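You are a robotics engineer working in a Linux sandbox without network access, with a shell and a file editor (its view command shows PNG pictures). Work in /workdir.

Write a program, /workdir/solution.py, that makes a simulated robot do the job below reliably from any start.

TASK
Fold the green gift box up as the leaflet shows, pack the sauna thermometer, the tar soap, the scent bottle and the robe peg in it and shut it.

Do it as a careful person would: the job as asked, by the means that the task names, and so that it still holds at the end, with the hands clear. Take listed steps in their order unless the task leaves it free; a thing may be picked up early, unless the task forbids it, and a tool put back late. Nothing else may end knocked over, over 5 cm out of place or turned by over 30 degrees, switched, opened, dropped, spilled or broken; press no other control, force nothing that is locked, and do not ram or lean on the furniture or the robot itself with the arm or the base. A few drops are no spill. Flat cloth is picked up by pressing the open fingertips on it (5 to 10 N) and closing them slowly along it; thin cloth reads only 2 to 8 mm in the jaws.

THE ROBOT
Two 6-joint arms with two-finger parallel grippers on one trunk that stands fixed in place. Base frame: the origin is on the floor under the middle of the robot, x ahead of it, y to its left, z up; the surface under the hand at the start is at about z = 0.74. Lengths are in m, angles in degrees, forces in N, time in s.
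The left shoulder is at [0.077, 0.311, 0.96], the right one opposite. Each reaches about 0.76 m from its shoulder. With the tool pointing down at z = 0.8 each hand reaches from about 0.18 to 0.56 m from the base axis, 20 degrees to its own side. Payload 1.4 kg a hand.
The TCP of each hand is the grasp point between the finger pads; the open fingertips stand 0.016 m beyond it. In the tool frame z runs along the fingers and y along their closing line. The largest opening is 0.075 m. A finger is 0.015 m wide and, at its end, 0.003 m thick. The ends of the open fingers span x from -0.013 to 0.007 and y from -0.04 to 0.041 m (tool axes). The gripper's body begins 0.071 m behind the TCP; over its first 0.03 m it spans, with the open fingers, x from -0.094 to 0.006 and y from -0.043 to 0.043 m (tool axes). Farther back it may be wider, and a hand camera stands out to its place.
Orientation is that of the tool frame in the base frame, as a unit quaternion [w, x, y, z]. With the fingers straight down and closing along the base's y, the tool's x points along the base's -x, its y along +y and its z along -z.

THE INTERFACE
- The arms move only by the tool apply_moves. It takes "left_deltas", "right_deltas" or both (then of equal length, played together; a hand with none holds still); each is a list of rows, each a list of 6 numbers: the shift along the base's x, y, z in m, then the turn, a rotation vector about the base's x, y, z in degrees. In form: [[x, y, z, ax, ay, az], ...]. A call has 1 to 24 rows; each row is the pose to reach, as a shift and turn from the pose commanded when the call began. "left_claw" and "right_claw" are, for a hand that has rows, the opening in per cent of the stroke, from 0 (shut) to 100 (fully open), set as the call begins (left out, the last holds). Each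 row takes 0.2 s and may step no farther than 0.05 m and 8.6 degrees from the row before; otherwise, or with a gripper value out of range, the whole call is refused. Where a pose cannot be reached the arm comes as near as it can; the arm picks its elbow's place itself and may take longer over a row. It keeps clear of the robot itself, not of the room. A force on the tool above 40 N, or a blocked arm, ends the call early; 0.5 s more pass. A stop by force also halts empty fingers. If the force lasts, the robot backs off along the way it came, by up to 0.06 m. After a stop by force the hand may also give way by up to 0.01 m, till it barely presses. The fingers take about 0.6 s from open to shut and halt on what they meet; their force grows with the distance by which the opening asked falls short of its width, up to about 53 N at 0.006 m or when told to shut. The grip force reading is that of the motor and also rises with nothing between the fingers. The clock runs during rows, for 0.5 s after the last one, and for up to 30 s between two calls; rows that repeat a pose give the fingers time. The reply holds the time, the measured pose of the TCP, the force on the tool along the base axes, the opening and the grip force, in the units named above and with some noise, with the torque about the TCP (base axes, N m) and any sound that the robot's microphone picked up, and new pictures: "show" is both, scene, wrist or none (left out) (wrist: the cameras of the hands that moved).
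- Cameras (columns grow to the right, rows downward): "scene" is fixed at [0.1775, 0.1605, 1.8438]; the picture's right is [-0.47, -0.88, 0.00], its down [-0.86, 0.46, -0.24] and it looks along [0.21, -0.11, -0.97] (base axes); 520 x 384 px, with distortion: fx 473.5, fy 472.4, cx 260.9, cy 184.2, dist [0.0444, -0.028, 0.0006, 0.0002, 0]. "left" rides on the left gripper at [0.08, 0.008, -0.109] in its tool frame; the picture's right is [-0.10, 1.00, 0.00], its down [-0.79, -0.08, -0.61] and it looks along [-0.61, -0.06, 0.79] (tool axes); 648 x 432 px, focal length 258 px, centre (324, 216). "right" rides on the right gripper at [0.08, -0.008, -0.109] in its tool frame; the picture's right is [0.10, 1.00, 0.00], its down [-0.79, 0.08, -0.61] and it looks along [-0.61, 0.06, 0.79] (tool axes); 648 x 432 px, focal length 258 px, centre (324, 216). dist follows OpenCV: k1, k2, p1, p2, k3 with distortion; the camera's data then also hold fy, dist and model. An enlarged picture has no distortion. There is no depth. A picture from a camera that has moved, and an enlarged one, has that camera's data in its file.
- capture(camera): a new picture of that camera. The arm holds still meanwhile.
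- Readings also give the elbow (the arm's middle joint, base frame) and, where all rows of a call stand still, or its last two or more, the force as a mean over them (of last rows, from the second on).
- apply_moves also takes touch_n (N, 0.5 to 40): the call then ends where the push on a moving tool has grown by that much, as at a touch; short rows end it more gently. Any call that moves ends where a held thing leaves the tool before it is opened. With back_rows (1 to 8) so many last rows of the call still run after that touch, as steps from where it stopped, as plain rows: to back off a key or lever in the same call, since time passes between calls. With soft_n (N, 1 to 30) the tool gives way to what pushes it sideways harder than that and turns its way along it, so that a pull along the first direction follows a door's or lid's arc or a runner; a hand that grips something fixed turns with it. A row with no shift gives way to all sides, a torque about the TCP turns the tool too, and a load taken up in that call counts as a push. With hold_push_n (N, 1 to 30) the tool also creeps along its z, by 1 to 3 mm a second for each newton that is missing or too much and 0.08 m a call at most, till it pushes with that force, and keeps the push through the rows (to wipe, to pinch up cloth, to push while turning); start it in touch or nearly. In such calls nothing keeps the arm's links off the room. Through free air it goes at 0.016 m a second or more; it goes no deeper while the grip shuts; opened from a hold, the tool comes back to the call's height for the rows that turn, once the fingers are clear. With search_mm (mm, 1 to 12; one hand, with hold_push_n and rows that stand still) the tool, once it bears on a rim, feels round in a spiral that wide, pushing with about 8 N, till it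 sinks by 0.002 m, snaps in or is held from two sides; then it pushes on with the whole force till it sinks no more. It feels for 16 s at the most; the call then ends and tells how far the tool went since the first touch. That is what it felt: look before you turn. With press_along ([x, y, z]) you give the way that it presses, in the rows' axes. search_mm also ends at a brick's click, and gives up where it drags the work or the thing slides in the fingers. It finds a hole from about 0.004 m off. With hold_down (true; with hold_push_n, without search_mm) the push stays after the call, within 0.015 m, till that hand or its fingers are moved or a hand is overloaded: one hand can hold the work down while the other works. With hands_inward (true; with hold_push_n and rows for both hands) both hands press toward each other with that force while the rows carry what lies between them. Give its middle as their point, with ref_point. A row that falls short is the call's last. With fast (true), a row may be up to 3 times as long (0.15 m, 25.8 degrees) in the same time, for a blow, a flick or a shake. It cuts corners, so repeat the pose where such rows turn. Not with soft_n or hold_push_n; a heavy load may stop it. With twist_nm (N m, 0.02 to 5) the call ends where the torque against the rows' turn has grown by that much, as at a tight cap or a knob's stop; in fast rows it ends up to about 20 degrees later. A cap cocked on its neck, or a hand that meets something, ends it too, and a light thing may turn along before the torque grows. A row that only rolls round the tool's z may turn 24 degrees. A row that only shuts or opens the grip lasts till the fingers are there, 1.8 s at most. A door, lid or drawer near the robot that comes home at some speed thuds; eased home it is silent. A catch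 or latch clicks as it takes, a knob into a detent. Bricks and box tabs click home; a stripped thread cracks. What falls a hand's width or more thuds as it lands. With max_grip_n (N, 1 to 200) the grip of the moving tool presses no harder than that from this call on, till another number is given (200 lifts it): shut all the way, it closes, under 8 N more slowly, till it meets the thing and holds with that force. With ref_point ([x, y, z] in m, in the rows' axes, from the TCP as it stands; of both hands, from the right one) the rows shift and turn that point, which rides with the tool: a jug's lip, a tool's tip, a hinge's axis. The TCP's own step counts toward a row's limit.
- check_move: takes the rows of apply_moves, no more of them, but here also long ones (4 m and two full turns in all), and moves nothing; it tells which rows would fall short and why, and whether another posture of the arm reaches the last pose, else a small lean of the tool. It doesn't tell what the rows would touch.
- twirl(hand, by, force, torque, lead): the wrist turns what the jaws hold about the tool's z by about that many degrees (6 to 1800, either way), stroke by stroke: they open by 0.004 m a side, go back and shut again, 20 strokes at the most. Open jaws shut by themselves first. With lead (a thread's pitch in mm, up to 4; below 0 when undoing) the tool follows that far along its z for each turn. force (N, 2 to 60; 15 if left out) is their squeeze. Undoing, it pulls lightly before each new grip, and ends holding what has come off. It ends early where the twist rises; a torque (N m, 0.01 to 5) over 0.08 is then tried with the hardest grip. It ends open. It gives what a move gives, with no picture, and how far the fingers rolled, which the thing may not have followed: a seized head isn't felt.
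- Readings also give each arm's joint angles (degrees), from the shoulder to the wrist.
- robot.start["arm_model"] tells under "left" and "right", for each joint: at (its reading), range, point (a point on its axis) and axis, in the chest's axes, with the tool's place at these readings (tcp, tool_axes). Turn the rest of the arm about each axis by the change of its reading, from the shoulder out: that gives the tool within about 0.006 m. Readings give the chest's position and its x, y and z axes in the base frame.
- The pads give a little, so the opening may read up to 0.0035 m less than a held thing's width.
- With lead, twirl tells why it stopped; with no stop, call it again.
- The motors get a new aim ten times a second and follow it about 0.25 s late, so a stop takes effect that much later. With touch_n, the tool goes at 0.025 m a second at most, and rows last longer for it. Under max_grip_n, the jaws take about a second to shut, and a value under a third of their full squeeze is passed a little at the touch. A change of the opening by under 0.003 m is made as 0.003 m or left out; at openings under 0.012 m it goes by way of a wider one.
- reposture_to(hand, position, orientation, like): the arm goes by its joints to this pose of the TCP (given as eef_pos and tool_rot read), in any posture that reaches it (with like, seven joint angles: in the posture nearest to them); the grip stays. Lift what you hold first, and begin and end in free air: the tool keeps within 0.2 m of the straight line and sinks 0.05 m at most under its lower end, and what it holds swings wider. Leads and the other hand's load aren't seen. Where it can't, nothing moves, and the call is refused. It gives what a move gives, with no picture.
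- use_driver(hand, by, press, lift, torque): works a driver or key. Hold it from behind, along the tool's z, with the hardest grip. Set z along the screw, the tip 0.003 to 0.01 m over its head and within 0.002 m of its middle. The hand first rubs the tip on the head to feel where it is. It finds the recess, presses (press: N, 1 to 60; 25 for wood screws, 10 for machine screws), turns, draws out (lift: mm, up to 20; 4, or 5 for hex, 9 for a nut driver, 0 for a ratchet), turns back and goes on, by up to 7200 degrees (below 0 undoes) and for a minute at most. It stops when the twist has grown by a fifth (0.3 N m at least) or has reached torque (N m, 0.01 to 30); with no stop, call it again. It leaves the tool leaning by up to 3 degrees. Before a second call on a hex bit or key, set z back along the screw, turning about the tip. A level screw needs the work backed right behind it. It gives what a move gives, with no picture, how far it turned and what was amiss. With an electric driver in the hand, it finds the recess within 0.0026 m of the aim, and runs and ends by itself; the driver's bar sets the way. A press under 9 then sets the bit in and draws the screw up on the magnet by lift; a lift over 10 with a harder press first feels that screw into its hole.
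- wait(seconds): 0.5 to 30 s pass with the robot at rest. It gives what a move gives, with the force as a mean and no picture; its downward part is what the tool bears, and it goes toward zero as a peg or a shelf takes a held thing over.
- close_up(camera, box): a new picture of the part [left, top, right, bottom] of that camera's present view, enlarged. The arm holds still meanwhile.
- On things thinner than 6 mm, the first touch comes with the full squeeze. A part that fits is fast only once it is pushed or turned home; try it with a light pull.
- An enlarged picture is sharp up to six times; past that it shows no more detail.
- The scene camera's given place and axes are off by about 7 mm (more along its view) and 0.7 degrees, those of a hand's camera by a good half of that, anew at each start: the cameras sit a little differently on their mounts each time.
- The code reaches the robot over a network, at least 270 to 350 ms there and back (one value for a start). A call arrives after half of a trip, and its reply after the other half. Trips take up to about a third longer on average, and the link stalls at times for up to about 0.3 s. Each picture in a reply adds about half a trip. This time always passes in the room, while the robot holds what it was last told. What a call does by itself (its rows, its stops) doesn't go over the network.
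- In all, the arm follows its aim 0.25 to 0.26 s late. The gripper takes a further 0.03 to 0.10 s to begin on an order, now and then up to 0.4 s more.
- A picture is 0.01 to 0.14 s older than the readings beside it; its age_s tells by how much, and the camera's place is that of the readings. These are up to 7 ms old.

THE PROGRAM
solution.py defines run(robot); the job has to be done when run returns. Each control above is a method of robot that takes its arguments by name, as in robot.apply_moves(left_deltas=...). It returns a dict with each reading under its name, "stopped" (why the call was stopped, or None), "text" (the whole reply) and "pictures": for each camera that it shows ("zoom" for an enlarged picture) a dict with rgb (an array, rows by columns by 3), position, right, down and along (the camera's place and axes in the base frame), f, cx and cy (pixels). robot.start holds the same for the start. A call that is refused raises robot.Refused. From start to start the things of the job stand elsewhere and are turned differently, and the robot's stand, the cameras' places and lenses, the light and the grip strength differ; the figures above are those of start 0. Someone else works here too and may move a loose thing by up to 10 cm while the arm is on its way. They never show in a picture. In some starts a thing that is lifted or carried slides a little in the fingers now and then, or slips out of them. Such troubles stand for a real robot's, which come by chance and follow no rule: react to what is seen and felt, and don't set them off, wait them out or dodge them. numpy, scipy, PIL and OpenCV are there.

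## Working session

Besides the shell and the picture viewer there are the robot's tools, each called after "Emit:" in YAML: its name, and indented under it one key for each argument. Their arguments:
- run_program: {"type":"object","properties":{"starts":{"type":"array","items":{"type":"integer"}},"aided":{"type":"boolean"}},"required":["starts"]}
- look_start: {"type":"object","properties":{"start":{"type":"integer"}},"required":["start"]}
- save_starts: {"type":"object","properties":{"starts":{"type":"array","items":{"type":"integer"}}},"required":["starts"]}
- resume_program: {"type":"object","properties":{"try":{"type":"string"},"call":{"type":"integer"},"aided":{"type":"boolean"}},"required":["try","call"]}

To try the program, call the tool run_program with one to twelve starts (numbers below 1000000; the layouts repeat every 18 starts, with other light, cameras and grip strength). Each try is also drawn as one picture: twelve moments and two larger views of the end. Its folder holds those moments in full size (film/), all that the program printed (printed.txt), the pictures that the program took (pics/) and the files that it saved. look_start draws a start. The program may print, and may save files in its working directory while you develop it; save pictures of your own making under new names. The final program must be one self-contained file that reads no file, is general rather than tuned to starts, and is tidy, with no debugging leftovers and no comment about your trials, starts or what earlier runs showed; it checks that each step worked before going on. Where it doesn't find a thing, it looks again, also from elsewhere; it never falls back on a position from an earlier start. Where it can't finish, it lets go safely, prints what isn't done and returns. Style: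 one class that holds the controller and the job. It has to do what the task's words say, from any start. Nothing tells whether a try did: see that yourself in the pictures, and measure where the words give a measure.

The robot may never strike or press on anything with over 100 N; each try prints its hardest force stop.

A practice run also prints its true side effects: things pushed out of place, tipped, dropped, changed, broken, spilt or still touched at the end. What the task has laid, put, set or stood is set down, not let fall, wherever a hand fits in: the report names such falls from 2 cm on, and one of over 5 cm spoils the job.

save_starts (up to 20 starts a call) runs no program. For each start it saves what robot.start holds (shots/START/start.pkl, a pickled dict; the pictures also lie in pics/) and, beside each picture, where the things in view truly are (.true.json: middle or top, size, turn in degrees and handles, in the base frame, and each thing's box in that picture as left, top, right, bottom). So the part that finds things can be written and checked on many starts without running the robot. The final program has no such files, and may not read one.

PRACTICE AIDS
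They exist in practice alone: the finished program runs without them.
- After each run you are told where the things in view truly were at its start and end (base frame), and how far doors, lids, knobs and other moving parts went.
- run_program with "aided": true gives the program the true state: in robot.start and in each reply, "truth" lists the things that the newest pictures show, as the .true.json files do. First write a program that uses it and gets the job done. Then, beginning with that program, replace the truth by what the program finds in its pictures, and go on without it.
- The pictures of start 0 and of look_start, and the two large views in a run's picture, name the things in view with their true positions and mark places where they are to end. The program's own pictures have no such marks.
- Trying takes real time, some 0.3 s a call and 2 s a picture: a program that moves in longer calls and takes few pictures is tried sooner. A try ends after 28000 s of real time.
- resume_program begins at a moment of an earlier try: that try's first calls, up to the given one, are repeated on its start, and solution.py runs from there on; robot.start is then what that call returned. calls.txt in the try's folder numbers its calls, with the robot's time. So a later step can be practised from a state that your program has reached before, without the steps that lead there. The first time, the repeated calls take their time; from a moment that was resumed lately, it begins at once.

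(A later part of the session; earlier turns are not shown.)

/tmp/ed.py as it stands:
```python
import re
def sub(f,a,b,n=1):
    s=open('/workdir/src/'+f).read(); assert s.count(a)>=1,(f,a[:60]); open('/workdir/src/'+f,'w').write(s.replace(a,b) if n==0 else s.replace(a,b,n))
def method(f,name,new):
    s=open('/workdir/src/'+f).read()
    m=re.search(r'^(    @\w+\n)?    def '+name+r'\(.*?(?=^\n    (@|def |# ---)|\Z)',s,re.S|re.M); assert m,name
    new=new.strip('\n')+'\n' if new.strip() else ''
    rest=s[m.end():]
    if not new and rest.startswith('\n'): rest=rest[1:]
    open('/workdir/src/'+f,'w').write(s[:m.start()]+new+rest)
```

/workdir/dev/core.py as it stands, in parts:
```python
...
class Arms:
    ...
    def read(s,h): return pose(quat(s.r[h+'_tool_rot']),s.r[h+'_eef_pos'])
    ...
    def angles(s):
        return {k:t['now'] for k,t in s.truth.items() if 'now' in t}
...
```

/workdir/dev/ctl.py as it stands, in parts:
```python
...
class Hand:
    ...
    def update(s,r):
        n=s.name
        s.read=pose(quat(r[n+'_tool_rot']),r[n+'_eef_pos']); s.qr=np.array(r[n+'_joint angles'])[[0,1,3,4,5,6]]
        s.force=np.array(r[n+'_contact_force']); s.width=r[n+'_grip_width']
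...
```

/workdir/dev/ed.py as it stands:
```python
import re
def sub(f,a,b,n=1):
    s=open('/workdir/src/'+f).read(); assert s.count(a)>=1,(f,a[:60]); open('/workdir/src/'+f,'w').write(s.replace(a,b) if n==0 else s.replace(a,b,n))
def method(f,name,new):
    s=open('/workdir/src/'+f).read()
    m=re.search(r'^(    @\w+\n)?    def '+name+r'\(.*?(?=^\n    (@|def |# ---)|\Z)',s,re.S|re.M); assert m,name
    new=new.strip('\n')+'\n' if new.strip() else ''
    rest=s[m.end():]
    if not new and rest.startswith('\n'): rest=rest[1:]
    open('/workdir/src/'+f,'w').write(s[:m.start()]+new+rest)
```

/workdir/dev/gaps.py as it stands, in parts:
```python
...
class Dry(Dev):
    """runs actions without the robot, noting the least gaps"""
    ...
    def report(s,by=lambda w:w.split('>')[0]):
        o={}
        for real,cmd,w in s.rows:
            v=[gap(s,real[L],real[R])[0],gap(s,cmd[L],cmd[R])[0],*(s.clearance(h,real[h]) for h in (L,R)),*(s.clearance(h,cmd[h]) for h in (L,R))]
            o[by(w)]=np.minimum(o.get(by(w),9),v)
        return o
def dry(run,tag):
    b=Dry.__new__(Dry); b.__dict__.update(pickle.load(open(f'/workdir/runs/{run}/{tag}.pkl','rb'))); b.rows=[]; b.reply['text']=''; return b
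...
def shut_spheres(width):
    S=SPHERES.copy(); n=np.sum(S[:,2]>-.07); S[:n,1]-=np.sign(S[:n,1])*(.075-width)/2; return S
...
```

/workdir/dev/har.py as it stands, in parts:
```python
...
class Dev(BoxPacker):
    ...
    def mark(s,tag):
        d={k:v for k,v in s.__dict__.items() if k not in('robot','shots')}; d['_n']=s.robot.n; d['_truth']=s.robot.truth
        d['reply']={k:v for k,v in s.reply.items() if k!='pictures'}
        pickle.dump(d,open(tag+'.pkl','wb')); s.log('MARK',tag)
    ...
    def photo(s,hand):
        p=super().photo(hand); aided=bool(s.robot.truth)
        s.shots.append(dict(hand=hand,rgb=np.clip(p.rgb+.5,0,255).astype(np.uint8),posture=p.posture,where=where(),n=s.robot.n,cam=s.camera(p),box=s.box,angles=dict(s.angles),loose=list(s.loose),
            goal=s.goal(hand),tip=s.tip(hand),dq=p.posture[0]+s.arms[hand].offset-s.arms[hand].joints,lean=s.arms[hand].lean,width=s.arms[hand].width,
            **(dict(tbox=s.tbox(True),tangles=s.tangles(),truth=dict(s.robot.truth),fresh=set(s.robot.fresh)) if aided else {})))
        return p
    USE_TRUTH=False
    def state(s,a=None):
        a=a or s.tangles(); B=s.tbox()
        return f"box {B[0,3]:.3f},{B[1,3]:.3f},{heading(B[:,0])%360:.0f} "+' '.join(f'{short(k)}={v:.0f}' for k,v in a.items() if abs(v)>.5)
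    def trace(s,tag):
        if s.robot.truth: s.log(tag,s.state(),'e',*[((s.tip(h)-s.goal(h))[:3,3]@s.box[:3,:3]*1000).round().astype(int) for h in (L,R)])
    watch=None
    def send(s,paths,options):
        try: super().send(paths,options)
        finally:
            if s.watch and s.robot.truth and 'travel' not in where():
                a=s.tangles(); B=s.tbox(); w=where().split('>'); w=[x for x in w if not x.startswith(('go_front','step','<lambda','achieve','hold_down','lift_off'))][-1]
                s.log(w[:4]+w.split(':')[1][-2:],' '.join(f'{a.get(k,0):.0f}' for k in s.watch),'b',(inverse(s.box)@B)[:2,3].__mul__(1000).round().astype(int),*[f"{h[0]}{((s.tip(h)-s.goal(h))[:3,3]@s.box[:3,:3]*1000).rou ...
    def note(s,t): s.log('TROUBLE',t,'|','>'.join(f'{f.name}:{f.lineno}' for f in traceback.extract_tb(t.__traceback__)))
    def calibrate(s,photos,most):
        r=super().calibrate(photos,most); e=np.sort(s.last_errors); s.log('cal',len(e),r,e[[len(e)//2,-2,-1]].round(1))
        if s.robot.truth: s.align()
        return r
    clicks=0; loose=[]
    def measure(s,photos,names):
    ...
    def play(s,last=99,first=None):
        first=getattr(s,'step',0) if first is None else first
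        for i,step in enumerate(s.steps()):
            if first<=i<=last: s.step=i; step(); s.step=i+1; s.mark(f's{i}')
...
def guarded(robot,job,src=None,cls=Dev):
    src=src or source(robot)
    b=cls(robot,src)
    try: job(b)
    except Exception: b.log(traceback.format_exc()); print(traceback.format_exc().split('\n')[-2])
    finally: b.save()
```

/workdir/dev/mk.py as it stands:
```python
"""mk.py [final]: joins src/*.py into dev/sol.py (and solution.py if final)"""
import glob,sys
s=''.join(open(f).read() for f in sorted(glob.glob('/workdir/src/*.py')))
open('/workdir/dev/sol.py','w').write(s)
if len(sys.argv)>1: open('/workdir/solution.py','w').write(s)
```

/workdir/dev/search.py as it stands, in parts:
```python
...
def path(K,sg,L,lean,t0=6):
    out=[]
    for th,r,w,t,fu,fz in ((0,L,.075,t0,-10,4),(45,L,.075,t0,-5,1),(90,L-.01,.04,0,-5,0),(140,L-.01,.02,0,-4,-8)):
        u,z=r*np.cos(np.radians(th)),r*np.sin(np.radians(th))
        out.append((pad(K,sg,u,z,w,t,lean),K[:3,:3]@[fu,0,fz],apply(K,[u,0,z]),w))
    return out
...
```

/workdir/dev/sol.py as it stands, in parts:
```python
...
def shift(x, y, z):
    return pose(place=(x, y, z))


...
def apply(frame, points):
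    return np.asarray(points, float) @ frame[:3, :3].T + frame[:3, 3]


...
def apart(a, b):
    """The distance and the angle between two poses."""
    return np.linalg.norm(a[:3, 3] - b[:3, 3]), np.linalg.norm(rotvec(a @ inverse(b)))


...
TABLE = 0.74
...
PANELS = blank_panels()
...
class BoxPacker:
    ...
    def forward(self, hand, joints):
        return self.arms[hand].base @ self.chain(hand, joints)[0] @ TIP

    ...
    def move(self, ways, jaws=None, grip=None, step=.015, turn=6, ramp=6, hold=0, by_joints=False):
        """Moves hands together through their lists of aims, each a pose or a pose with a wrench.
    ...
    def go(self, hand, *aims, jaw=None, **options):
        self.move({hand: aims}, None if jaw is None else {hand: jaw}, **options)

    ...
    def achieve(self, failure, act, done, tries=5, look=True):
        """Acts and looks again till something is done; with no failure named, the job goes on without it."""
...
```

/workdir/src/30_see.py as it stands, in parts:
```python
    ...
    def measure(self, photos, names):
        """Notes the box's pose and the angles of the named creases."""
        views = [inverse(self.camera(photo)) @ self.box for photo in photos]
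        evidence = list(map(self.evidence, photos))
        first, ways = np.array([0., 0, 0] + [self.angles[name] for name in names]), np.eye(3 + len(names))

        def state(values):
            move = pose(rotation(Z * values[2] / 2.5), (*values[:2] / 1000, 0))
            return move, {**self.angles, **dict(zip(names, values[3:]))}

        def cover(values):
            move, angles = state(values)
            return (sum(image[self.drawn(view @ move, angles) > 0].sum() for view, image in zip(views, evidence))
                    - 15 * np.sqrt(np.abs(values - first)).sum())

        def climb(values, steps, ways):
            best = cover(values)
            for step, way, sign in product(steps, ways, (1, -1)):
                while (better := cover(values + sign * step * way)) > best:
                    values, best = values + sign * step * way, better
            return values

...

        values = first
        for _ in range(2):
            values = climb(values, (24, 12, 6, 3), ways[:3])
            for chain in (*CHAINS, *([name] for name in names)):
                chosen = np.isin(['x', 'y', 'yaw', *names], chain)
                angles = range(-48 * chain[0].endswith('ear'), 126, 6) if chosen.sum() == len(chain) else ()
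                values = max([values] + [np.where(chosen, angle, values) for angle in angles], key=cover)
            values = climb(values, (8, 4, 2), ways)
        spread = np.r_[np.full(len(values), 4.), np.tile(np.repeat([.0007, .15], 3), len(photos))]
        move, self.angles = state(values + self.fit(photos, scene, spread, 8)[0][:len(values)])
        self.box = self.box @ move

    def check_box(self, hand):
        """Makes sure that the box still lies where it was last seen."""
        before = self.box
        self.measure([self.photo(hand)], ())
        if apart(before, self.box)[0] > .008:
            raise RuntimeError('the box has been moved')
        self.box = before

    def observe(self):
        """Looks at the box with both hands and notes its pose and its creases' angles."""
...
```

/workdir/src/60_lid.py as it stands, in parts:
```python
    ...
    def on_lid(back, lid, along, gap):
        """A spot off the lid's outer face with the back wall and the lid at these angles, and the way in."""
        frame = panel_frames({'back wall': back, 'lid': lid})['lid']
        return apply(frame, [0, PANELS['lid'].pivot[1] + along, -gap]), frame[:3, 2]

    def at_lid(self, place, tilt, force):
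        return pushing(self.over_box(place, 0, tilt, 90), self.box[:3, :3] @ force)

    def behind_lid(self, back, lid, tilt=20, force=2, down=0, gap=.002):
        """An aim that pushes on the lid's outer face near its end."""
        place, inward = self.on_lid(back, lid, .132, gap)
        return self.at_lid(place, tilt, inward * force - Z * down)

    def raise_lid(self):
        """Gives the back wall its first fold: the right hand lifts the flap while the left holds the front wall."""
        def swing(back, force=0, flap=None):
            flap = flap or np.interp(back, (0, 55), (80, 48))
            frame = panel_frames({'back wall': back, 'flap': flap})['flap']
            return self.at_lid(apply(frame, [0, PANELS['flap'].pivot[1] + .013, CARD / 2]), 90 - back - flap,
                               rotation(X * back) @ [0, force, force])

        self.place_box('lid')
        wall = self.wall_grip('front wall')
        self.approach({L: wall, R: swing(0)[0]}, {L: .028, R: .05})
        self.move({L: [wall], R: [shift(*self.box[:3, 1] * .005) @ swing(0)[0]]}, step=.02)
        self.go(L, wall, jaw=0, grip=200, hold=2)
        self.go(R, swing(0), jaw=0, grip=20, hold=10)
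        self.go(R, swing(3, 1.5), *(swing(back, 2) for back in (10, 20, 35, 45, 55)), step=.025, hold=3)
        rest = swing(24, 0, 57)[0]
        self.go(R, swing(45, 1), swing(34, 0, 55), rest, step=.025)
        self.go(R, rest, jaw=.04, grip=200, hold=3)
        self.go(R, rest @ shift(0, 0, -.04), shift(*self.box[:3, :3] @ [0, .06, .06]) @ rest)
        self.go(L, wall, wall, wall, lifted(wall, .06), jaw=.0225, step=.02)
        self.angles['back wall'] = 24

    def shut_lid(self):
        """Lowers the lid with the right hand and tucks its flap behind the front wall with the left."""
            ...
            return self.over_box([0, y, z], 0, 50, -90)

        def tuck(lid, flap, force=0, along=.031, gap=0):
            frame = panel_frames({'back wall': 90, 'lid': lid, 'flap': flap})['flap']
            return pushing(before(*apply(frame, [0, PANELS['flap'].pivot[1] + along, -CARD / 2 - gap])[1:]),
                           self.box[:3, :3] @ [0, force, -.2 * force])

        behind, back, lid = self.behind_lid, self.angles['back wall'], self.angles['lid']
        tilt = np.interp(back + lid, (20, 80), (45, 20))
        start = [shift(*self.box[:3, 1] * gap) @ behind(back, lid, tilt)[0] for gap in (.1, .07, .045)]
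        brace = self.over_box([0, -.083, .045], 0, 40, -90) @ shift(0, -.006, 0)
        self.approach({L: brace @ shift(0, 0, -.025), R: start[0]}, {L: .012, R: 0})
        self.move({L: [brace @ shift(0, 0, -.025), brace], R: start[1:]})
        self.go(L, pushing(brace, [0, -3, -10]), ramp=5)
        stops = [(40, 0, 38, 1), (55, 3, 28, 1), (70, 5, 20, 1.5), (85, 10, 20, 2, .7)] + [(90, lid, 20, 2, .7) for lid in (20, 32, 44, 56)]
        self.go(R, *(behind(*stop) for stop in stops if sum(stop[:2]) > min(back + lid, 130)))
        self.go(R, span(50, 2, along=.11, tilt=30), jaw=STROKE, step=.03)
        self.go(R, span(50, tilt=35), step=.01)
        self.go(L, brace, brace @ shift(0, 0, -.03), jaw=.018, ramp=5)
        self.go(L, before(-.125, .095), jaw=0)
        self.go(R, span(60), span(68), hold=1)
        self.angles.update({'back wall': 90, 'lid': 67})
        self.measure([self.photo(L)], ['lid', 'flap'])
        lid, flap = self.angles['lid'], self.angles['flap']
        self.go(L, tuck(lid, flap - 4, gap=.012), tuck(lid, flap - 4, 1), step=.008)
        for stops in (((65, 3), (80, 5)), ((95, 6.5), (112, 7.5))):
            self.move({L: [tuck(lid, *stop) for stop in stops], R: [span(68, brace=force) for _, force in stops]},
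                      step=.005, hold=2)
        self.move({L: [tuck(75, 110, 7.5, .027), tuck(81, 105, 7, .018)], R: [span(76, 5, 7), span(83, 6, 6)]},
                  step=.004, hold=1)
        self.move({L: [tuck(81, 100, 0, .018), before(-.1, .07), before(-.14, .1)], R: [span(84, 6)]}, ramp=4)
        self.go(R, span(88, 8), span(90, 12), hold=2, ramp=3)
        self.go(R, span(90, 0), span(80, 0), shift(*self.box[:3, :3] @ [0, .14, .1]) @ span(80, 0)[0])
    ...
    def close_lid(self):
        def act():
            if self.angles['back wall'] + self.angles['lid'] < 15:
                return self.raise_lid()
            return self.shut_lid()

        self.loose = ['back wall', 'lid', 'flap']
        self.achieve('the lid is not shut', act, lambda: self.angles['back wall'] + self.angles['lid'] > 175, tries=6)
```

Emit:
resume_program:
  try: "090_start0"
  call: 569
  aided: true

```text
start 0: the program ran to its end; ended at 1594 s after 131 calls; force stops 0; side effects: none; picture: runs/093_start0/film.png
truly, at the start (base frame, m): green gift box middle [0.347, 0.009, 0.741], turned -166.0 degrees; sauna thermometer middle [0.52, 0.206, 0.752], turned 115.0 degrees; green gift box inside top [0.348, 0.008, 0.743], turned -166.0 degrees; tar soap middle [0.466, 0.365, 0.752], turned -55.0 degrees; scent bottle middle [0.255, -0.38, 0.752], turned -120.0 degrees; robe peg middle [0.385, -0.379, 0.755], turned 104.0 degrees; green gift box lid middle [0.396, -0.191, 0.741], turned to 0.0 degrees (shut 90.0, open 0.0); green gift box right lid wing middle [0.285, -0.222, 0.741], turned to 0.0 degrees (shut 90.0, open 0.0); green gift box back wall middle [0.372, -0.094, 0.741], turned to -0.0 degrees (shut 90.0, open 0.0); green gift box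 right back ear middle [0.25, -0.123, 0.741], turned to 0.0 degrees (shut 90.0, open 0.0); green gift box lid flap middle [0.419, -0.284, 0.741], turned to 0.0 degrees (shut 90.0, open 0.0); green gift box left lid wing middle [0.509, -0.167, 0.741], turned to 0.0 degrees (shut 90.0, open 0.0); green gift box left back ear middle [0.494, -0.063, 0.741], turned to 0.0 degrees (shut 90.0, open 0.0); green gift box right side middle [0.225, -0.021, 0.741], turned to 0.0 degrees (shut 90.0, open 0.0); green gift box left side middle [0.469, 0.039, 0.741], turned to 0.0 degrees (shut 90.0, open 0.0); green gift box front wall middle [0.322, 0.112, 0.741], turned to -0.0 degrees (shut 90.0, open 0.0)
truly, at the end (base frame, m): green gift box middle [0.352, 0.001, 0.741], turned -180.0 degrees; sauna thermometer middle [0.398, 0.0, 0.755], turned 90.0 degrees; green gift box inside top [0.352, 0.0, 0.743], turned -180.0 degrees; tar soap middle [0.34, -0.025, 0.755], turned -90.0 degrees; scent bottle middle [0.289, -0.005, 0.755], turned 92.0 degrees; robe peg middle [0.336, 0.034, 0.758], turned 144.0 degrees; green gift box lid flap middle [0.354, -0.272, 0.825], turned to 57.1 degrees (shut 90.0, open 0.0); green gift box wall top middle [0.351, 0.08, 0.789], turned to 91.8 degrees (shut 90.0, open 0.0); green gift box front wall middle [0.351, 0.083, 0.766], turned to 89.4 degrees (shut 90.0, open 0.0); green gift box inner wall middle [0.351, 0.076, 0.766], turned to 87.4 degrees (shut 90.0, open 0.0); green gift box lid middle [0.353, -0.198, 0.775], turned to 20.8 degrees (shut 90.0, open 0.0); green gift box left lid wing middle [0.448, -0.193, 0.793], turned to 95.9 degrees (shut 90.0, open 0.0); green gift box right lid wing middle [0.258, -0.195, 0.793], turned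 to 97.3 degrees (shut 90.0, open 0.0); green gift box right side middle [0.251, 0.0, 0.766], turned to 91.2 degrees (shut 90.0, open 0.0); green gift box left side middle [0.453, 0.002, 0.766], turned to 90.6 degrees (shut 90.0, open 0.0); green gift box right back ear middle [0.278, -0.077, 0.765], turned to 91.8 degrees (shut 90.0, open 0.0)
truly, parts that move: green gift box lid turns from 90 (shut) to 0 (open) degrees: 0 at the start, -0.5 to 65.2 on the way, 20.8 at the end; green gift box right lid wing turns from 90 (shut) to 0 (open) degrees: 0 at the start, 0 to 98.9 on the way, 97.3 at the end; green gift box back wall turns from 90 (shut) to 0 (open) degrees: -0 at the start, -0 to 26.6 on the way, 2.8 at the end; green gift box right back ear turns from 90 (shut) to 0 (open) degrees: 0 at the start, 0 to 117 on the way, 91.8 at the end; green gift box lid flap turns from 90 (shut) to 0 (open) degrees: 0 at the start, 0 to 72.5 on the way, 57.1 at the end; green gift box left lid wing turns from 90 (shut) to 0 (open) degrees: 0 at the start, 0 to 100.1 on the way, 95.9 at the end; green gift box left back ear turns from 90 (shut) to 0 (open) degrees: 0 at the start, 0 to 88.7 on the way, 88.6 at the end; green gift box right side turns from 90 (shut) to 0 (open) degrees: 0 at the start, 0 to 91.4 on the way, 91.2 at the end
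sol.Unfinished: the lid is not shut
```

```bash
cd /workdir; tools/lg
```

```text
== 093_start0
[606 1367s] seen 0.352,-0.001,180 e-1,-0,-0.4 bw=5(+7) lid=22(-9)
[610 1377s] shut06 5 22 57 b [0 0] l[3 -1 -2]w12 r[0 1 0]w0
[611 1378s] shut07 5 22 57 b [0 0] l[4 -1 -4]w12
[613 1386s] shut09 5 25 57 b [0 1] r[1 0 -7]w0
[614 1387s] shut10 5 25 57 b [0 0] r[0 -1 -2]w75
[615 1389s] shut11 5 25 57 b [0 1] r[3 1 -7]w75
[616 1391s] shut12 5 25 57 b [0 1] l[0 0 0]w18
[617 1392s] shut13 5 25 57 b [0 1] l[-1 0 0]w0
[618 1394s] shut14 5 25 57 b [0 1] r[6 6 -11]w75
[619 1394s] seen 0.352,-0.001,180 e80,-2,0.4 lid=25(+22) flap=57(-21)
[620 1399s] shut18 5 25 57 b [-80 2] l[0 2 0]w0
[621 1404s] shut20 5 25 57 b [-80 2] l[-1 7 3]w0 r[-2 -6 0]w75
[622 1406s] shut20 5 25 57 b [-80 2] l[-1 12 9]w0 r[-3 -12 3]w75
[623 1411s] shut22 5 25 57 b [-80 2] l[-1 11 8]w0 r[-3 -8 -4]w75
[624 1414s] shut24 5 25 57 b [-80 2] l[-2 0 2]w0 r[4 12 -14]w75
[625 1416s] shut25 0 25 57 b [-80 1] r[5 15 -14]w74
[626 1419s] shut26 5 25 57 b [-80 2] r[2 0 1]w75
[629 1424s] seen 0.352,-0.000,180 e-3,-0,0.3 flap=57(-32)
[633 1434s] shut06 5 25 57 b [3 1] l[2 -1 -1]w12 r[0 0 0]w0
[634 1436s] shut07 5 25 57 b [3 1] l[3 0 -4]w11
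[636 1443s] shut09 4 28 57 b [3 1] r[1 0 -6]w0
[637 1445s] shut10 4 28 57 b [3 1] r[1 0 -3]w75
[638 1447s] shut11 4 28 57 b [3 1] r[3 1 -7]w75
[639 1449s] shut12 4 28 57 b [3 1] l[2 -1 0]w18
[640 1450s] shut13 4 28 57 b [3 1] l[0 0 1]w0
[641 1452s] shut14 4 28 57 b [3 1] r[4 6 -11]w75
[642 1452s] seen 0.352,-0.001,180 e76,-2,0.1 lid=28(+20) flap=57(+61)
[643 1456s] shut18 4 28 57 b [-76 3] l[1 2 0]w0
[644 1461s] shut20 4 28 57 b [-76 3] l[-1 7 5]w0 r[-3 -7 0]w75
[645 1463s] shut20 4 28 57 b [-76 3] l[0 12 8]w0 r[-5 -13 5]w75
[646 1468s] shut22 4 28 57 b [-76 3] l[0 11 7]w0 r[-2 -7 -4]w75
[647 1471s] shut24 4 28 57 b [-76 3] l[0 0 1]w0 r[4 12 -15]w75
[648 1473s] shut25 0 28 57 b [-76 3] r[6 14 -14]w74
[649 1477s] shut26 4 28 57 b [-76 3] r[1 1 0]w75
[652 1482s] seen 0.352,-0.001,180 e-3,-1,0.2 bw=4(+13) lid=27(-19) flap=54(-26)
[656 1491s] shut06 4 27 54 b [3 1] l[2 0 -2]w12 r[0 1 0]w0
[657 1493s] shut07 4 27 54 b [3 1] l[3 0 -5]w12
[659 1500s] shut09 3 30 54 b [3 1] r[2 0 -7]w0
[660 1502s] shut10 3 30 54 b [3 1] r[-1 -1 -1]w75
[661 1504s] shut11 3 30 54 b [3 1] r[3 2 -6]w75
[662 1506s] shut12 4 30 54 b [3 1] l[1 -1 0]w18
[663 1507s] shut13 4 30 54 b [3 1] l[2 0 1]w0
[664 1509s] shut14 3 29 54 b [3 1] r[4 6 -11]w75
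[665 1509s] seen 0.352,-0.001,180 e80,-1,0.6 lid=29(+19) flap=54(-23)
[666 1514s] shut18 3 29 54 b [-80 2] l[1 0 0]w0
[667 1519s] shut20 3 29 54 b [-80 2] l[-1 7 3]w0 r[-3 -6 0]w75
[668 1521s] shut20 4 29 54 b [-80 2] l[-1 12 8]w0 r[-4 -12 4]w75
[669 1526s] shut22 4 29 54 b [-80 2] l[-1 10 8]w0 r[-3 -7 -4]w75
[670 1529s] shut24 4 29 54 b [-80 2] l[-2 0 1]w0 r[6 13 -15]w75
[671 1531s] shut25 0 29 54 b [-80 2] r[6 16 -14]w74
[672 1534s] shut26 4 29 57 b [-80 2] r[1 1 0]w75
[675 1540s] seen 0.352,-0.001,180 e-2,-0,0.3 bw=4(+10) lid=28(-14) flap=53(+36)
[679 1549s] shut06 4 28 53 b [2 0] l[2 -1 -1]w12 r[0 1 0]w0
[680 1551s] shut07 4 28 53 b [2 0] l[3 -1 -5]w11
[682 1558s] shut09 3 32 53 b [2 0] r[2 0 -7]w0
[683 1560s] shut10 3 32 53 b [2 0] r[0 0 -3]w75
[684 1562s] shut11 3 32 53 b [2 0] r[3 1 -7]w75
[685 1563s] shut12 4 32 53 b [2 -1] l[0 0 0]w18
[686 1565s] shut13 4 32 53 b [2 -1] l[1 0 0]w0
[687 1566s] shut14 2 30 53 b [2 -1] r[4 6 -11]w75
[688 1566s] seen 0.352,0.000,180 e-2,1,0.3 lid=30(-87) flap=53(+89)
[690 1576s] TEXT ['left hand row 14 (row 14: the arm would meet the other arm; short by 0.006 m and 0.0 degrees)'] rows 20 close_lid:1636>act:1633>shut_lid:1618
[690 1576s] shut18 -0 14 53 b [2 0] l[0 0 0]w0
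[690 1576s] TROUBLE a hand fell short of its pose | act:1633>shut_lid:1618>send:546
[691 1577s] let_91 -0 12 53 b [2 4] l[1 -4 -6]w19
[692 1579s] let_94 3 20 53 b [2 4] l[6 6 -23]w19
[693 1580s] let_91 3 21 53 b [2 4] r[7 -7 5]w74
[694 1582s] let_94 3 21 57 b [2 4] r[11 9 -20]w73
[700 1593s] seen 0.352,-0.005,179 e-1,1,-0.0 bw=3(+8) lid=21(-11) flap=57(-19)
sol.Unfinished: the lid is not shut
end@700 
```

```bash
cd /workdir; grep -v "^  " runs/093_start0/log.txt | head -32 | cut -c1-200
```

```text
[573 1289s] rais74 0 -0 57 b [0 0] l[0 0 -1]w28 r[1 1 0]w50
[574 1290s] rais75 0 -0 57 b [0 0] l[0 0 -2]w9
[575 1294s] rais76 0 -0 72 b [0 0] r[2 1 -1]w12
[576 1297s] rais77 0 12 45 b [0 -11] r[0 2 1]w2
[577 1299s] rais79 0 3 56 b [0 -1] r[-1 1 0]w3
[578 1301s] rais80 0 0 56 b [0 0] r[0 2 -1]w40
[579 1304s] rais81 15 -0 56 b [0 2] r[1 1 1]w39
[580 1306s] rais82 15 -0 56 b [0 2] l[1 0 0]w23
[583 1310s] seen 0.353,-0.000,180 e-0,1,0.1 bw=15(-5) lid=-0(+5) flap=56(-12)
[587 1320s] shut06 15 -0 56 b [0 0] l[3 -2 -2]w12 r[0 1 1]w0
[588 1321s] shut07 15 -0 56 b [0 -1] l[4 -1 -5]w13
[590 1329s] shut09 12 22 58 b [0 -1] r[2 0 -6]w0
[591 1330s] shut10 12 22 58 b [0 -1] r[1 0 -2]w75
[592 1332s] shut11 12 22 58 b [0 -1] r[2 1 -7]w75
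[593 1334s] shut12 12 22 58 b [0 -1] l[2 -1 -1]w18
[594 1336s] shut13 12 22 58 b [0 -1] l[0 0 1]w0
[595 1337s] shut14 9 21 58 b [0 -1] r[4 5 -10]w75
[596 1337s] seen 0.353,-0.000,180 e81,-2,0.5 lid=21(+26) flap=58(+52)
[597 1342s] shut18 9 21 58 b [-81 3] l[1 1 0]w0
[598 1347s] shut20 12 21 58 b [-81 3] l[-1 8 3]w0 r[-3 -6 0]w75
[599 1349s] shut20 12 21 58 b [-81 3] l[-1 12 8]w0 r[-4 -12 4]w75
[600 1354s] shut22 12 22 58 b [-81 2] l[-1 11 7]w0 r[-3 -7 -4]w75
[601 1357s] shut24 12 22 58 b [-81 2] l[-1 0 1]w0 r[3 10 -14]w74
[602 1358s] shut25 0 22 58 b [-80 3] r[3 14 -14]w74
[603 1362s] shut26 5 22 57 b [-80 3] r[1 0 0]w75
[606 1367s] seen 0.352,-0.001,180 e-1,-0,-0.4 bw=5(+7) lid=22(-9)
[610 1377s] shut06 5 22 57 b [0 0] l[3 -1 -2]w12 r[0 1 0]w0
[611 1378s] shut07 5 22 57 b [0 0] l[4 -1 -4]w12
[613 1386s] shut09 5 25 57 b [0 1] r[1 0 -7]w0
[614 1387s] shut10 5 25 57 b [0 0] r[0 -1 -2]w75
[615 1389s] shut11 5 25 57 b [0 1] r[3 1 -7]w75
[616 1391s] shut12 5 25 57 b [0 1] l[0 0 0]w18
```

View /workdir/runs/093_start0/film.png

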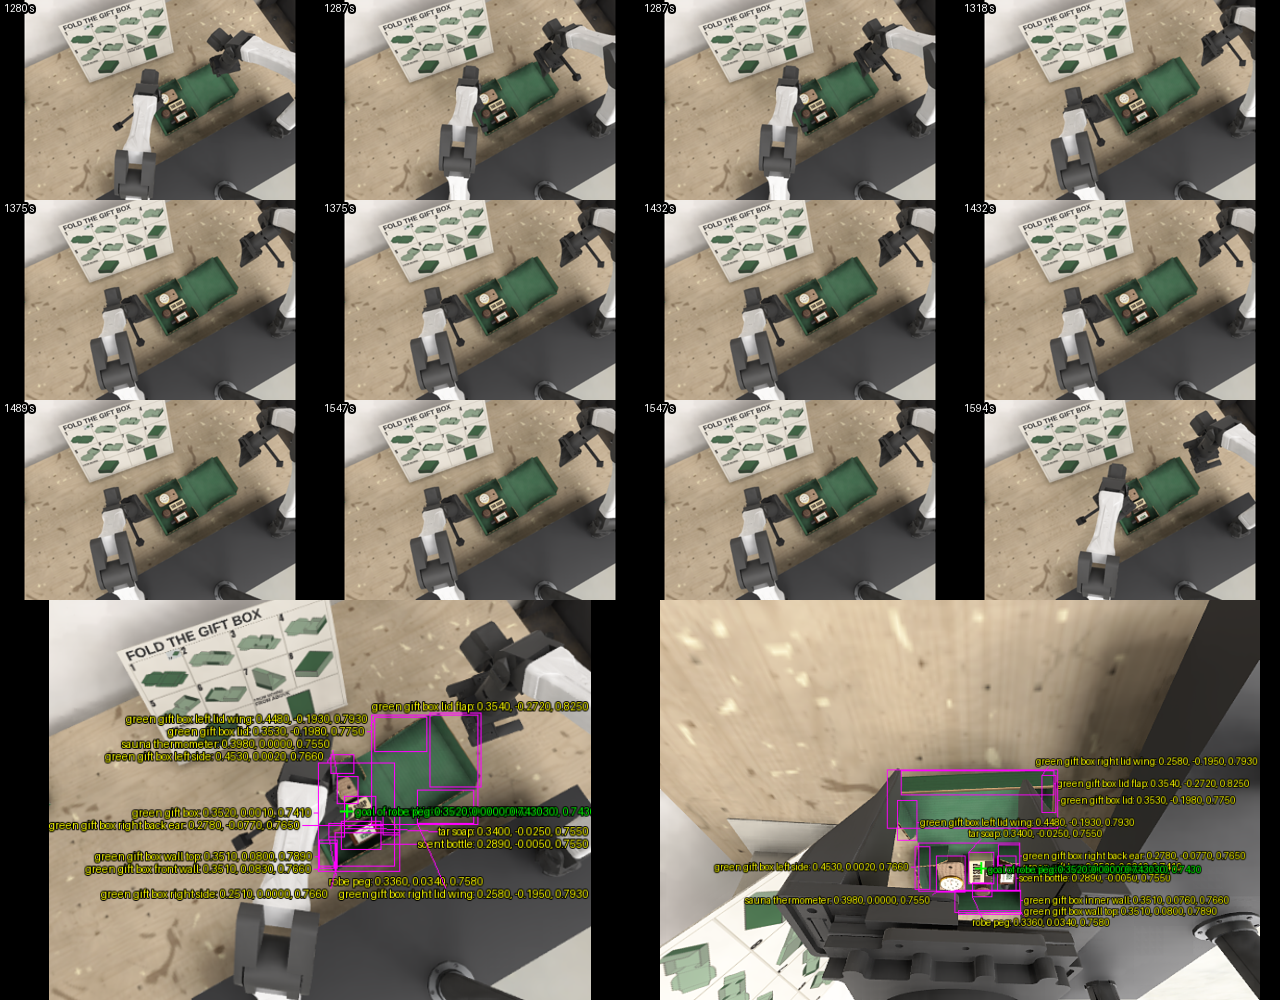

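```bash
cd /workdir; cat > /tmp/e.py <<'E'
from ed import *
method('60_lid.py','behind_lid','''
    def behind_lid(self, back, lid, force=2, gap=0):
        """An aim that pushes on the lid's outer face near its end; the lower the lid, the flatter the hand."""
        tilt = np.clip(113 - back - lid, 20, 62)
        place, inward = self.on_lid(back, lid, .132, gap + .002 + .00045 * max(0, 108 - tilt - back - lid))
        return self.at_lid(place, tilt, inward * force - Z * .7 * (back > 80))
''')
sub('60_lid.py',"self.go(R, swing(0), jaw=0, grip=20, hold=10)","self.go(R, swing(0), jaw=0, hold=4)")
sub('60_lid.py',"""        tilt = np.interp(back + lid, (20, 80), (45, 20))
        start = [shift(*self.box[:3, 1] * gap) @ behind(back, lid, tilt)[0] for gap in (.1, .07, .045)]
""","""        start = [shift(*self.box[:3, 1] * out) @ behind(back, lid, gap=.005)[0] for out in (.08, .05, 0)]
""")
sub('60_lid.py',"""        self.move({L: [brace @ shift(0, 0, -.025), brace], R: start[1:]})
""","""        self.move({L: [brace @ shift(0, 0, -.025), brace], R: start[1:2]})
""")
sub('60_lid.py',"""        stops = [(40, 0, 38, 1), (55, 3, 28, 1), (70, 5, 20, 1.5), (85, 10, 20, 2, .7)] + [(90, lid, 20, 2, .7) for lid in (20, 32, 44, 56)]
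        self.go(R, *(behind(*stop) for stop in stops if sum(stop[:2]) > min(back + lid, 130)))
""","""        stops = ((25, 5, 1), (40, 10, 1), (55, 15, 1.5), (70, 20, 1.5), (85, 25), (90, 34), (90, 45), (90, 56))
        self.go(R, start[2], *(behind(*stop) for stop in stops if sum(stop[:2]) > min(back + lid, 130)))
""")
sub('60_lid.py',"""        self.measure([self.photo(L)], ['lid', 'flap'])
        lid, flap = self.angles['lid'], self.angles['flap']
""","""        self.check_box(L, ['lid', 'flap'])
        lid, flap = self.angles['lid'], self.angles['flap']
        if abs(lid - 67) > 12:
            raise RuntimeError('the lid has not come down')
""")
method('30_see.py','check_box','''
    def check_box(self, hand, names=()):
        """Makes sure that the box still lies where it was last seen, and notes the named creases' angles."""
        before = self.box
        self.measure([self.photo(hand)], names)
        seen, self.box = self.box, before
        if apart(before, seen)[0] > .008:
            raise RuntimeError('the box is not where it was')
''')
sub('30_see.py',"""        first, ways = np.array([0., 0, 0] + [self.angles[name] for name in names]), np.eye(3 + len(names))
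""","""        first, ways = np.array([0., 0, 0] + [self.angles[name] for name in names]), np.eye(3 + len(names))
        trades = [ways[3 + names.index(PANELS[name].parent)] - 1.3 * way for name, way in zip(names, ways[3:])
                  if PANELS[name].parent in names and 'ear' not in name]
""")
sub('30_see.py',"values = climb(values, (8, 4, 2), ways)","values = climb(values, (8, 4, 2), [*ways, *trades])")
E
tools/py /tmp/e.py; python3 dev/mk.py; cat > /tmp/t.py <<'E'
from gaps import *
Dry.check_box=lambda s,*a:None
b=dry('090_start0','s14')
b.raise_lid(); b.rows=[]; b.angles.update({'back wall':15,'lid':0}); b.shut_lid()
for k,v in b.report().items(): print(k,(v*1000).round())
S=shut_spheres(0)
print(min((apply(b.forward(R,r[0][R]),S[:,:3])[:,2]-S[:,3]).min() for r in b.rows)-TABLE)
print(np.array([r[1][R] for r in b.rows]).min(0),np.array([r[1][R] for r in b.rows]).max(0))
E
tools/py /tmp/t.py; cat > solution.py <<'E'
import sys; sys.path.insert(0,'/workdir/dev')
from har import *
def job(b):
    b.watch=['back wall','lid','flap']
    ap=b.approach
    def approach(*a,**k): ap(*a,**k); b.robot.capture(camera='scene')
    b.approach=approach
    b.loose = ['back wall', 'lid', 'flap']
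    try: b.raise_lid(); b.observe(); b.mark('up'); b.shut_lid(); b.observe()
    finally: del b.approach
def run(robot): guarded(robot,job)
E
```

```text
shut_lid:1607 [299. 299.  98.  84.  98.  84.]
shut_lid:1608 [345. 345.  91.  82.  91.  82.]
shut_lid:1609 [345. 348.  91.  82.  81.  82.]
shut_lid:1611 [14. 32. 91. 82. 81. 82.]
shut_lid:1612 [ 28.  44.  91. 124.  81. 121.]
shut_lid:1613 [ 69.  80.  91. 100.  81.  96.]
shut_lid:1614 [ 87.  85.  91. 100.  84.  96.]
shut_lid:1615 [114. 114.  99. 100.  99.  96.]
shut_lid:1616 [132. 139. 101.  90. 101.  86.]
shut_lid:1622 [ 98. 102. 101.  91. 102.  86.]
shut_lid:1624 [69. 39. 94. 91. 95. 87.]
shut_lid:1626 [66. 39. 88. 90. 89. 86.]
shut_lid:1628 [69. 67. 88. 90. 89. 80.]
shut_lid:1629 [144. 164. 103.  88. 103.  70.]
shut_lid:1630 [144. 144. 103.  88. 103.  79.]
0.01596858425314196
[-31.264   15.5668  84.6327  12.8194  28.8623 -51.9248] [ 38.4544  60.1421 118.2732  85.1225  81.1183  40.3609]
```

Emit:
resume_program:
  try: "090_start0"
  call: 569
  aided: true

```text
start 0: the program ran to its end; ended at 1310 s after 14 calls; force stops 0; side effects: none; picture: runs/094_start0/film.png
truly, at the start (base frame, m): green gift box middle [0.347, 0.009, 0.741], turned -166.0 degrees; sauna thermometer middle [0.52, 0.206, 0.752], turned 115.0 degrees; green gift box inside top [0.348, 0.008, 0.743], turned -166.0 degrees; tar soap middle [0.466, 0.365, 0.752], turned -55.0 degrees; scent bottle middle [0.255, -0.38, 0.752], turned -120.0 degrees; robe peg middle [0.385, -0.379, 0.755], turned 104.0 degrees; green gift box lid middle [0.396, -0.191, 0.741], turned to 0.0 degrees (shut 90.0, open 0.0); green gift box right lid wing middle [0.285, -0.222, 0.741], turned to 0.0 degrees (shut 90.0, open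 0.0); green gift box back wall middle [0.372, -0.094, 0.741], turned to -0.0 degrees (shut 90.0, open 0.0); green gift box right back ear middle [0.25, -0.123, 0.741], turned to 0.0 degrees (shut 90.0, open 0.0); green gift box lid flap middle [0.419, -0.284, 0.741], turned to 0.0 degrees (shut 90.0, open 0.0); green gift box left lid wing middle [0.509, -0.167, 0.741], turned to 0.0 degrees (shut 90.0, open 0.0); green gift box left back ear middle [0.494, -0.063, 0.741], turned to 0.0 degrees (shut 90.0, open 0.0); green gift box right side middle [0.225, -0.021, 0.741], turned to 0.0 degrees (shut 90.0, open 0.0); green gift box left side middle [0.469, 0.039, 0.741], turned to 0.0 degrees (shut 90.0, open 0.0); green gift box front wall middle [0.322, 0.112, 0.741], turned to -0.0 degrees (shut 90.0, open 0.0)
truly, at the end (base frame, m): green gift box middle [0.352, 0.006, 0.741], turned -179.0 degrees; sauna thermometer middle [0.398, 0.004, 0.755], turned 90.0 degrees; green gift box inside top [0.352, 0.004, 0.743], turned -179.0 degrees; tar soap middle [0.34, -0.02, 0.755], turned -90.0 degrees; scent bottle middle [0.289, -0.003, 0.755], turned 91.0 degrees; robe peg middle [0.336, 0.04, 0.758], turned 144.0 degrees; green gift box lid flap middle [0.355, -0.276, 0.811], turned to 56.2 degrees (shut 90.0, open 0.0); green gift box wall top middle [0.351, 0.085, 0.79], turned to 88.4 degrees (shut 90.0, open 0.0); green gift box front wall middle [0.351, 0.088, 0.766], turned to 89.4 degrees (shut 90.0, open 0.0); green gift box inner wall middle [0.351, 0.081, 0.766], turned to 90.7 degrees (shut 90.0, open 0.0); green gift box lid middle [0.354, -0.196, 0.773], turned to -0.3 degrees (shut 90.0, open 0.0); green gift box right lid wing middle [0.26, -0.195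, 0.792], turned to 98.9 degrees (shut 90.0, open 0.0); green gift box left lid wing middle [0.448, -0.193, 0.792], turned to 100.1 degrees (shut 90.0, open 0.0); green gift box right side middle [0.251, 0.005, 0.766], turned to 91.3 degrees (shut 90.0, open 0.0); green gift box left side middle [0.453, 0.007, 0.766], turned to 90.7 degrees (shut 90.0, open 0.0); green gift box right back ear middle [0.279, -0.072, 0.765], turned to 91.2 degrees (shut 90.0, open 0.0)
truly, parts that move: green gift box lid turns from 90 (shut) to 0 (open) degrees: 0 at the start, -0.3 to 12 on the way, -0.3 at the end; green gift box right lid wing turns from 90 (shut) to 0 (open) degrees: 0 at the start, 0 to 98.9 on the way, 98.9 at the end; green gift box back wall turns from 90 (shut) to 0 (open) degrees: -0 at the start, -0 to 15 on the way, 15 at the end; green gift box right back ear turns from 90 (shut) to 0 (open) degrees: 0 at the start, 0 to 91.2 on the way, 91.2 at the end; green gift box lid flap turns from 90 (shut) to 0 (open) degrees: 0 at the start, 0 to 78.6 on the way, 56.2 at the end; green gift box left lid wing turns from 90 (shut) to 0 (open) degrees: 0 at the start, 0 to 100.1 on the way, 100.1 at the end; green gift box left back ear turns from 90 (shut) to 0 (open) degrees: 0 at the start, 0 to 87.9 on the way, 87.9 at the end; green gift box right side turns from 90 (shut) to 0 (open) degrees: 0 at the start, 0 to 91.4 on the way, 91.3 at the end
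AttributeError: Can't get local object 'job.<locals>.approach'
```

```bash
cd /workdir; tools/lg
```

```text
== 094_start0
[573 1289s] rais77 0 -0 57 b [0 0] l[0 0 -1]w28 r[1 0 -1]w50
[574 1290s] rais78 0 -0 57 b [0 0] l[0 -1 -2]w9
[575 1292s] rais79 0 -0 79 b [0 0] r[2 1 -1]w2
[576 1296s] rais80 0 12 46 b [0 -10] r[2 3 2]w2
[577 1298s] rais82 0 3 56 b [0 -1] r[1 1 1]w2
[578 1300s] rais83 0 0 56 b [0 0] r[2 2 -2]w40
[579 1302s] rais84 15 -0 56 b [0 2] r[0 0 3]w40
[580 1304s] rais85 15 -0 56 b [0 2] l[1 -1 0]w23
[583 1309s] seen 0.352,0.000,180 e-0,0,0.0 bw=15(-7) lid=-0(+9) flap=56(-21)
AttributeError: Can't get local object 'job.<locals>.approach'
    pickle.dump(d,open(tag+'.pkl','wb')); s.log('MARK',tag) end@583 
```

```bash
cd /workdir; cat > /tmp/e.py <<'E'
from ed import *
sub('60_lid.py',"""        self.angles['back wall'] = 24
""","""        self.angles['back wall'] = 15
""")
sub('60_lid.py',"""        rest = swing(24, 0, 57)[0]
        self.go(R, swing(45, 1), swing(34, 0, 55), rest, step=.025)
""","""        rest = swing(17, 0, 57)[0]
        self.go(R, swing(45, 1), swing(30, 0, 55), rest, step=.025)
""")
sub('60_lid.py',"""        self.loose = ['back wall', 'lid', 'flap']
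        self.achieve(""","""        self.loose = ['back wall', 'lid']
        self.achieve(""")
sub('60_lid.py',"""        self.go(L, tuck(lid, flap - 4, gap=.012)""","""        self.loose = ['back wall', 'lid', 'flap']
        self.go(L, tuck(lid, flap - 4, gap=.012)""")
s=open('/workdir/dev/har.py').read()
s=s.replace("    watch=None\n","    watch=None\n    def approach(s,*a,**k):\n        super().approach(*a,**k)\n        if s.watch: s.robot.capture(camera='scene')\n")
open('/workdir/dev/har.py','w').write(s)
E
tools/py /tmp/e.py; python3 dev/mk.py; cat > solution.py <<'E'
import sys; sys.path.insert(0,'/workdir/dev')
from har import *
def job(b):
    b.watch=['back wall','lid','flap']
    b.loose = ['back wall', 'lid']
    b.raise_lid(); b.observe(); b.mark('up'); b.shut_lid(); b.observe()
def run(robot): guarded(robot,job)
E
```

```text
(no output)
```

Emit:
resume_program:
  try: "090_start0"
  call: 569
  aided: true

```text
start 0: the program ran to its end; ended at 1363 s after 37 calls; force stops 0; side effects: none; picture: runs/095_start0/film.png
truly, at the start (base frame, m): green gift box middle [0.347, 0.009, 0.741], turned -166.0 degrees; sauna thermometer middle [0.52, 0.206, 0.752], turned 115.0 degrees; green gift box inside top [0.348, 0.008, 0.743], turned -166.0 degrees; tar soap middle [0.466, 0.365, 0.752], turned -55.0 degrees; scent bottle middle [0.255, -0.38, 0.752], turned -120.0 degrees; robe peg middle [0.385, -0.379, 0.755], turned 104.0 degrees; green gift box lid middle [0.396, -0.191, 0.741], turned to 0.0 degrees (shut 90.0, open 0.0); green gift box right lid wing middle [0.285, -0.222, 0.741], turned to 0.0 degrees (shut 90.0, open 0.0); green gift box back wall middle [0.372, -0.094, 0.741], turned to -0.0 degrees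 (shut 90.0, open 0.0); green gift box right back ear middle [0.25, -0.123, 0.741], turned to 0.0 degrees (shut 90.0, open 0.0); green gift box lid flap middle [0.419, -0.284, 0.741], turned to 0.0 degrees (shut 90.0, open 0.0); green gift box left lid wing middle [0.509, -0.167, 0.741], turned to 0.0 degrees (shut 90.0, open 0.0); green gift box left back ear middle [0.494, -0.063, 0.741], turned to 0.0 degrees (shut 90.0, open 0.0); green gift box right side middle [0.225, -0.021, 0.741], turned to 0.0 degrees (shut 90.0, open 0.0); green gift box left side middle [0.469, 0.039, 0.741], turned to 0.0 degrees (shut 90.0, open 0.0); green gift box front wall middle [0.322, 0.112, 0.741], turned to -0.0 degrees (shut 90.0, open 0.0)
truly, at the end (base frame, m): green gift box middle [0.352, 0.008, 0.741], turned -179.0 degrees; green gift box wall top middle [0.351, 0.087, 0.789], turned to 94.4 degrees (shut 90.0, open 0.0); green gift box front wall middle [0.351, 0.09, 0.766], turned to 89.4 degrees (shut 90.0, open 0.0); green gift box inner wall middle [0.351, 0.083, 0.765], turned to 84.8 degrees (shut 90.0, open 0.0); green gift box lid flap middle [0.351, 0.078, 0.763], turned to 84.8 degrees (shut 90.0, open 0.0); green gift box lid middle [0.352, 0.001, 0.786], turned to 94.9 degrees (shut 90.0, open 0.0); green gift box right side middle [0.251, 0.007, 0.766], turned to 91.3 degrees (shut 90.0, open 0.0); green gift box left side middle [0.453, 0.01, 0.766], turned to 90.7 degrees (shut 90.0, open 0.0); green gift box back wall middle [0.353, -0.074, 0.766], turned to 87.6 degrees (shut 90.0, open 0.0); leaflet middle [0.702, 0.061, 0.873], turned -97.0 degrees
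truly, parts that move: green gift box lid turns from 90 (shut) to 0 (open) degrees: 0 at the start, -0.4 to 94.9 on the way, 94.9 at the end; green gift box right lid wing turns from 90 (shut) to 0 (open) degrees: 0 at the start, 0 to 98.9 on the way, 98.3 at the end; green gift box back wall turns from 90 (shut) to 0 (open) degrees: -0 at the start, -0 to 90.5 on the way, 87.6 at the end; green gift box right back ear turns from 90 (shut) to 0 (open) degrees: 0 at the start, 0 to 91.2 on the way, 89.5 at the end; green gift box lid flap turns from 90 (shut) to 0 (open) degrees: 0 at the start, 0 to 121.1 on the way, 84.8 at the end; green gift box left lid wing turns from 90 (shut) to 0 (open) degrees: 0 at the start, 0 to 100.1 on the way, 99.4 at the end; green gift box left back ear turns from 90 (shut) to 0 (open) degrees: 0 at the start, 0 to 90.1 on the way, 89.5 at the end; green gift box right side turns from 90 (shut) to 0 (open) degrees: 0 at the start, 0 to 91.4 on the way, 91.3 at the end
```

```bash
cd /workdir; tools/lg
```

```text
== 095_start0
[573 1289s] rais77 0 -0 57 b [0 0] l[0 0 -1]w28 r[1 1 0]w50
[574 1290s] rais78 0 -0 57 b [0 0] l[0 -1 -2]w9
[575 1292s] rais79 0 -0 79 b [0 1] r[1 2 0]w2
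[576 1296s] rais80 0 12 46 b [0 -10] r[1 3 2]w2
[577 1298s] rais82 0 1 57 b [0 0] r[0 2 0]w2
[578 1300s] rais83 0 -0 57 b [0 1] r[1 3 -1]w40
[579 1302s] rais84 15 -0 57 b [0 2] r[1 0 0]w40
[580 1305s] rais85 15 -0 57 b [0 2] l[1 0 0]w23
[583 1309s] seen 0.352,0.000,180 e-0,0,0.0 bw=15
[587 1320s] shut08 15 -0 57 b [0 0] l[2 -1 -2]w12 r[2 0 0]w0
[588 1322s] shut09 15 -0 57 b [0 0] l[3 0 -5]w11
[590 1330s] shut11 90 56 57 b [0 0] r[1 3 -5]w0
[591 1331s] shut12 90 50 57 b [0 0] r[-1 -3 2]w75
[592 1333s] shut13 90 51 57 b [0 1] r[0 -4 1]w75
[593 1335s] shut14 90 51 57 b [0 1] l[1 -1 0]w18
[594 1336s] shut15 90 51 57 b [0 1] l[0 0 1]w0
[595 1338s] shut16 90 68 57 b [0 1] r[1 0 -1]w75
[596 1338s] seen 0.352,-0.001,180 e3,-4,0.2 lid=68 flap=57(-35)
[597 1341s] shut23 90 68 57 b [0 1] l[0 1 0]w0
[598 1344s] shut25 90 70 80 b [0 1] l[2 4 2]w0 r[2 -1 -3]w75
[599 1346s] shut25 90 71 121 b [0 1] l[4 4 -1]w0 r[2 -1 -3]w75
[600 1348s] shut27 90 78 120 b [0 -3] l[5 5 -3]w0 r[2 -4 3]w75
[601 1351s] shut29 87 92 88 b [0 -2] l[0 0 0]w0 r[0 2 -6]w75
[602 1353s] shut30 88 95 85 b [0 -2] r[1 3 -3]w75
[603 1357s] shut31 88 95 85 b [0 -2] r[1 1 1]w75
[606 1362s] seen 0.352,0.002,180 e-1,1,-0.0 bw=88 lid=95 flap=85(+3)
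up@583 end@606 
```

```bash
cd /workdir; cat > /tmp/e.py <<'E'
from ed import *
sub('60_lid.py',"""        self.check_box(L, ['lid', 'flap'])
        lid, flap = self.angles['lid'], self.angles['flap']
""","""        self.check_box(L, ['lid'])
        lid = self.angles['lid']
""")
sub('60_lid.py',"tuck(lid, flap - 4, gap=.012), tuck(lid, flap - 4, 1), step=.008)","tuck(lid, 35, gap=.008), tuck(lid, 50, 1), step=.008)")
E
tools/py /tmp/e.py; python3 dev/mk.py
cat > solution.py <<'E'
import sys; sys.path.insert(0,'/workdir/dev')
from har import *
def run(robot): guarded(robot, lambda b:b.play())
E
```

```text
(no output)
```

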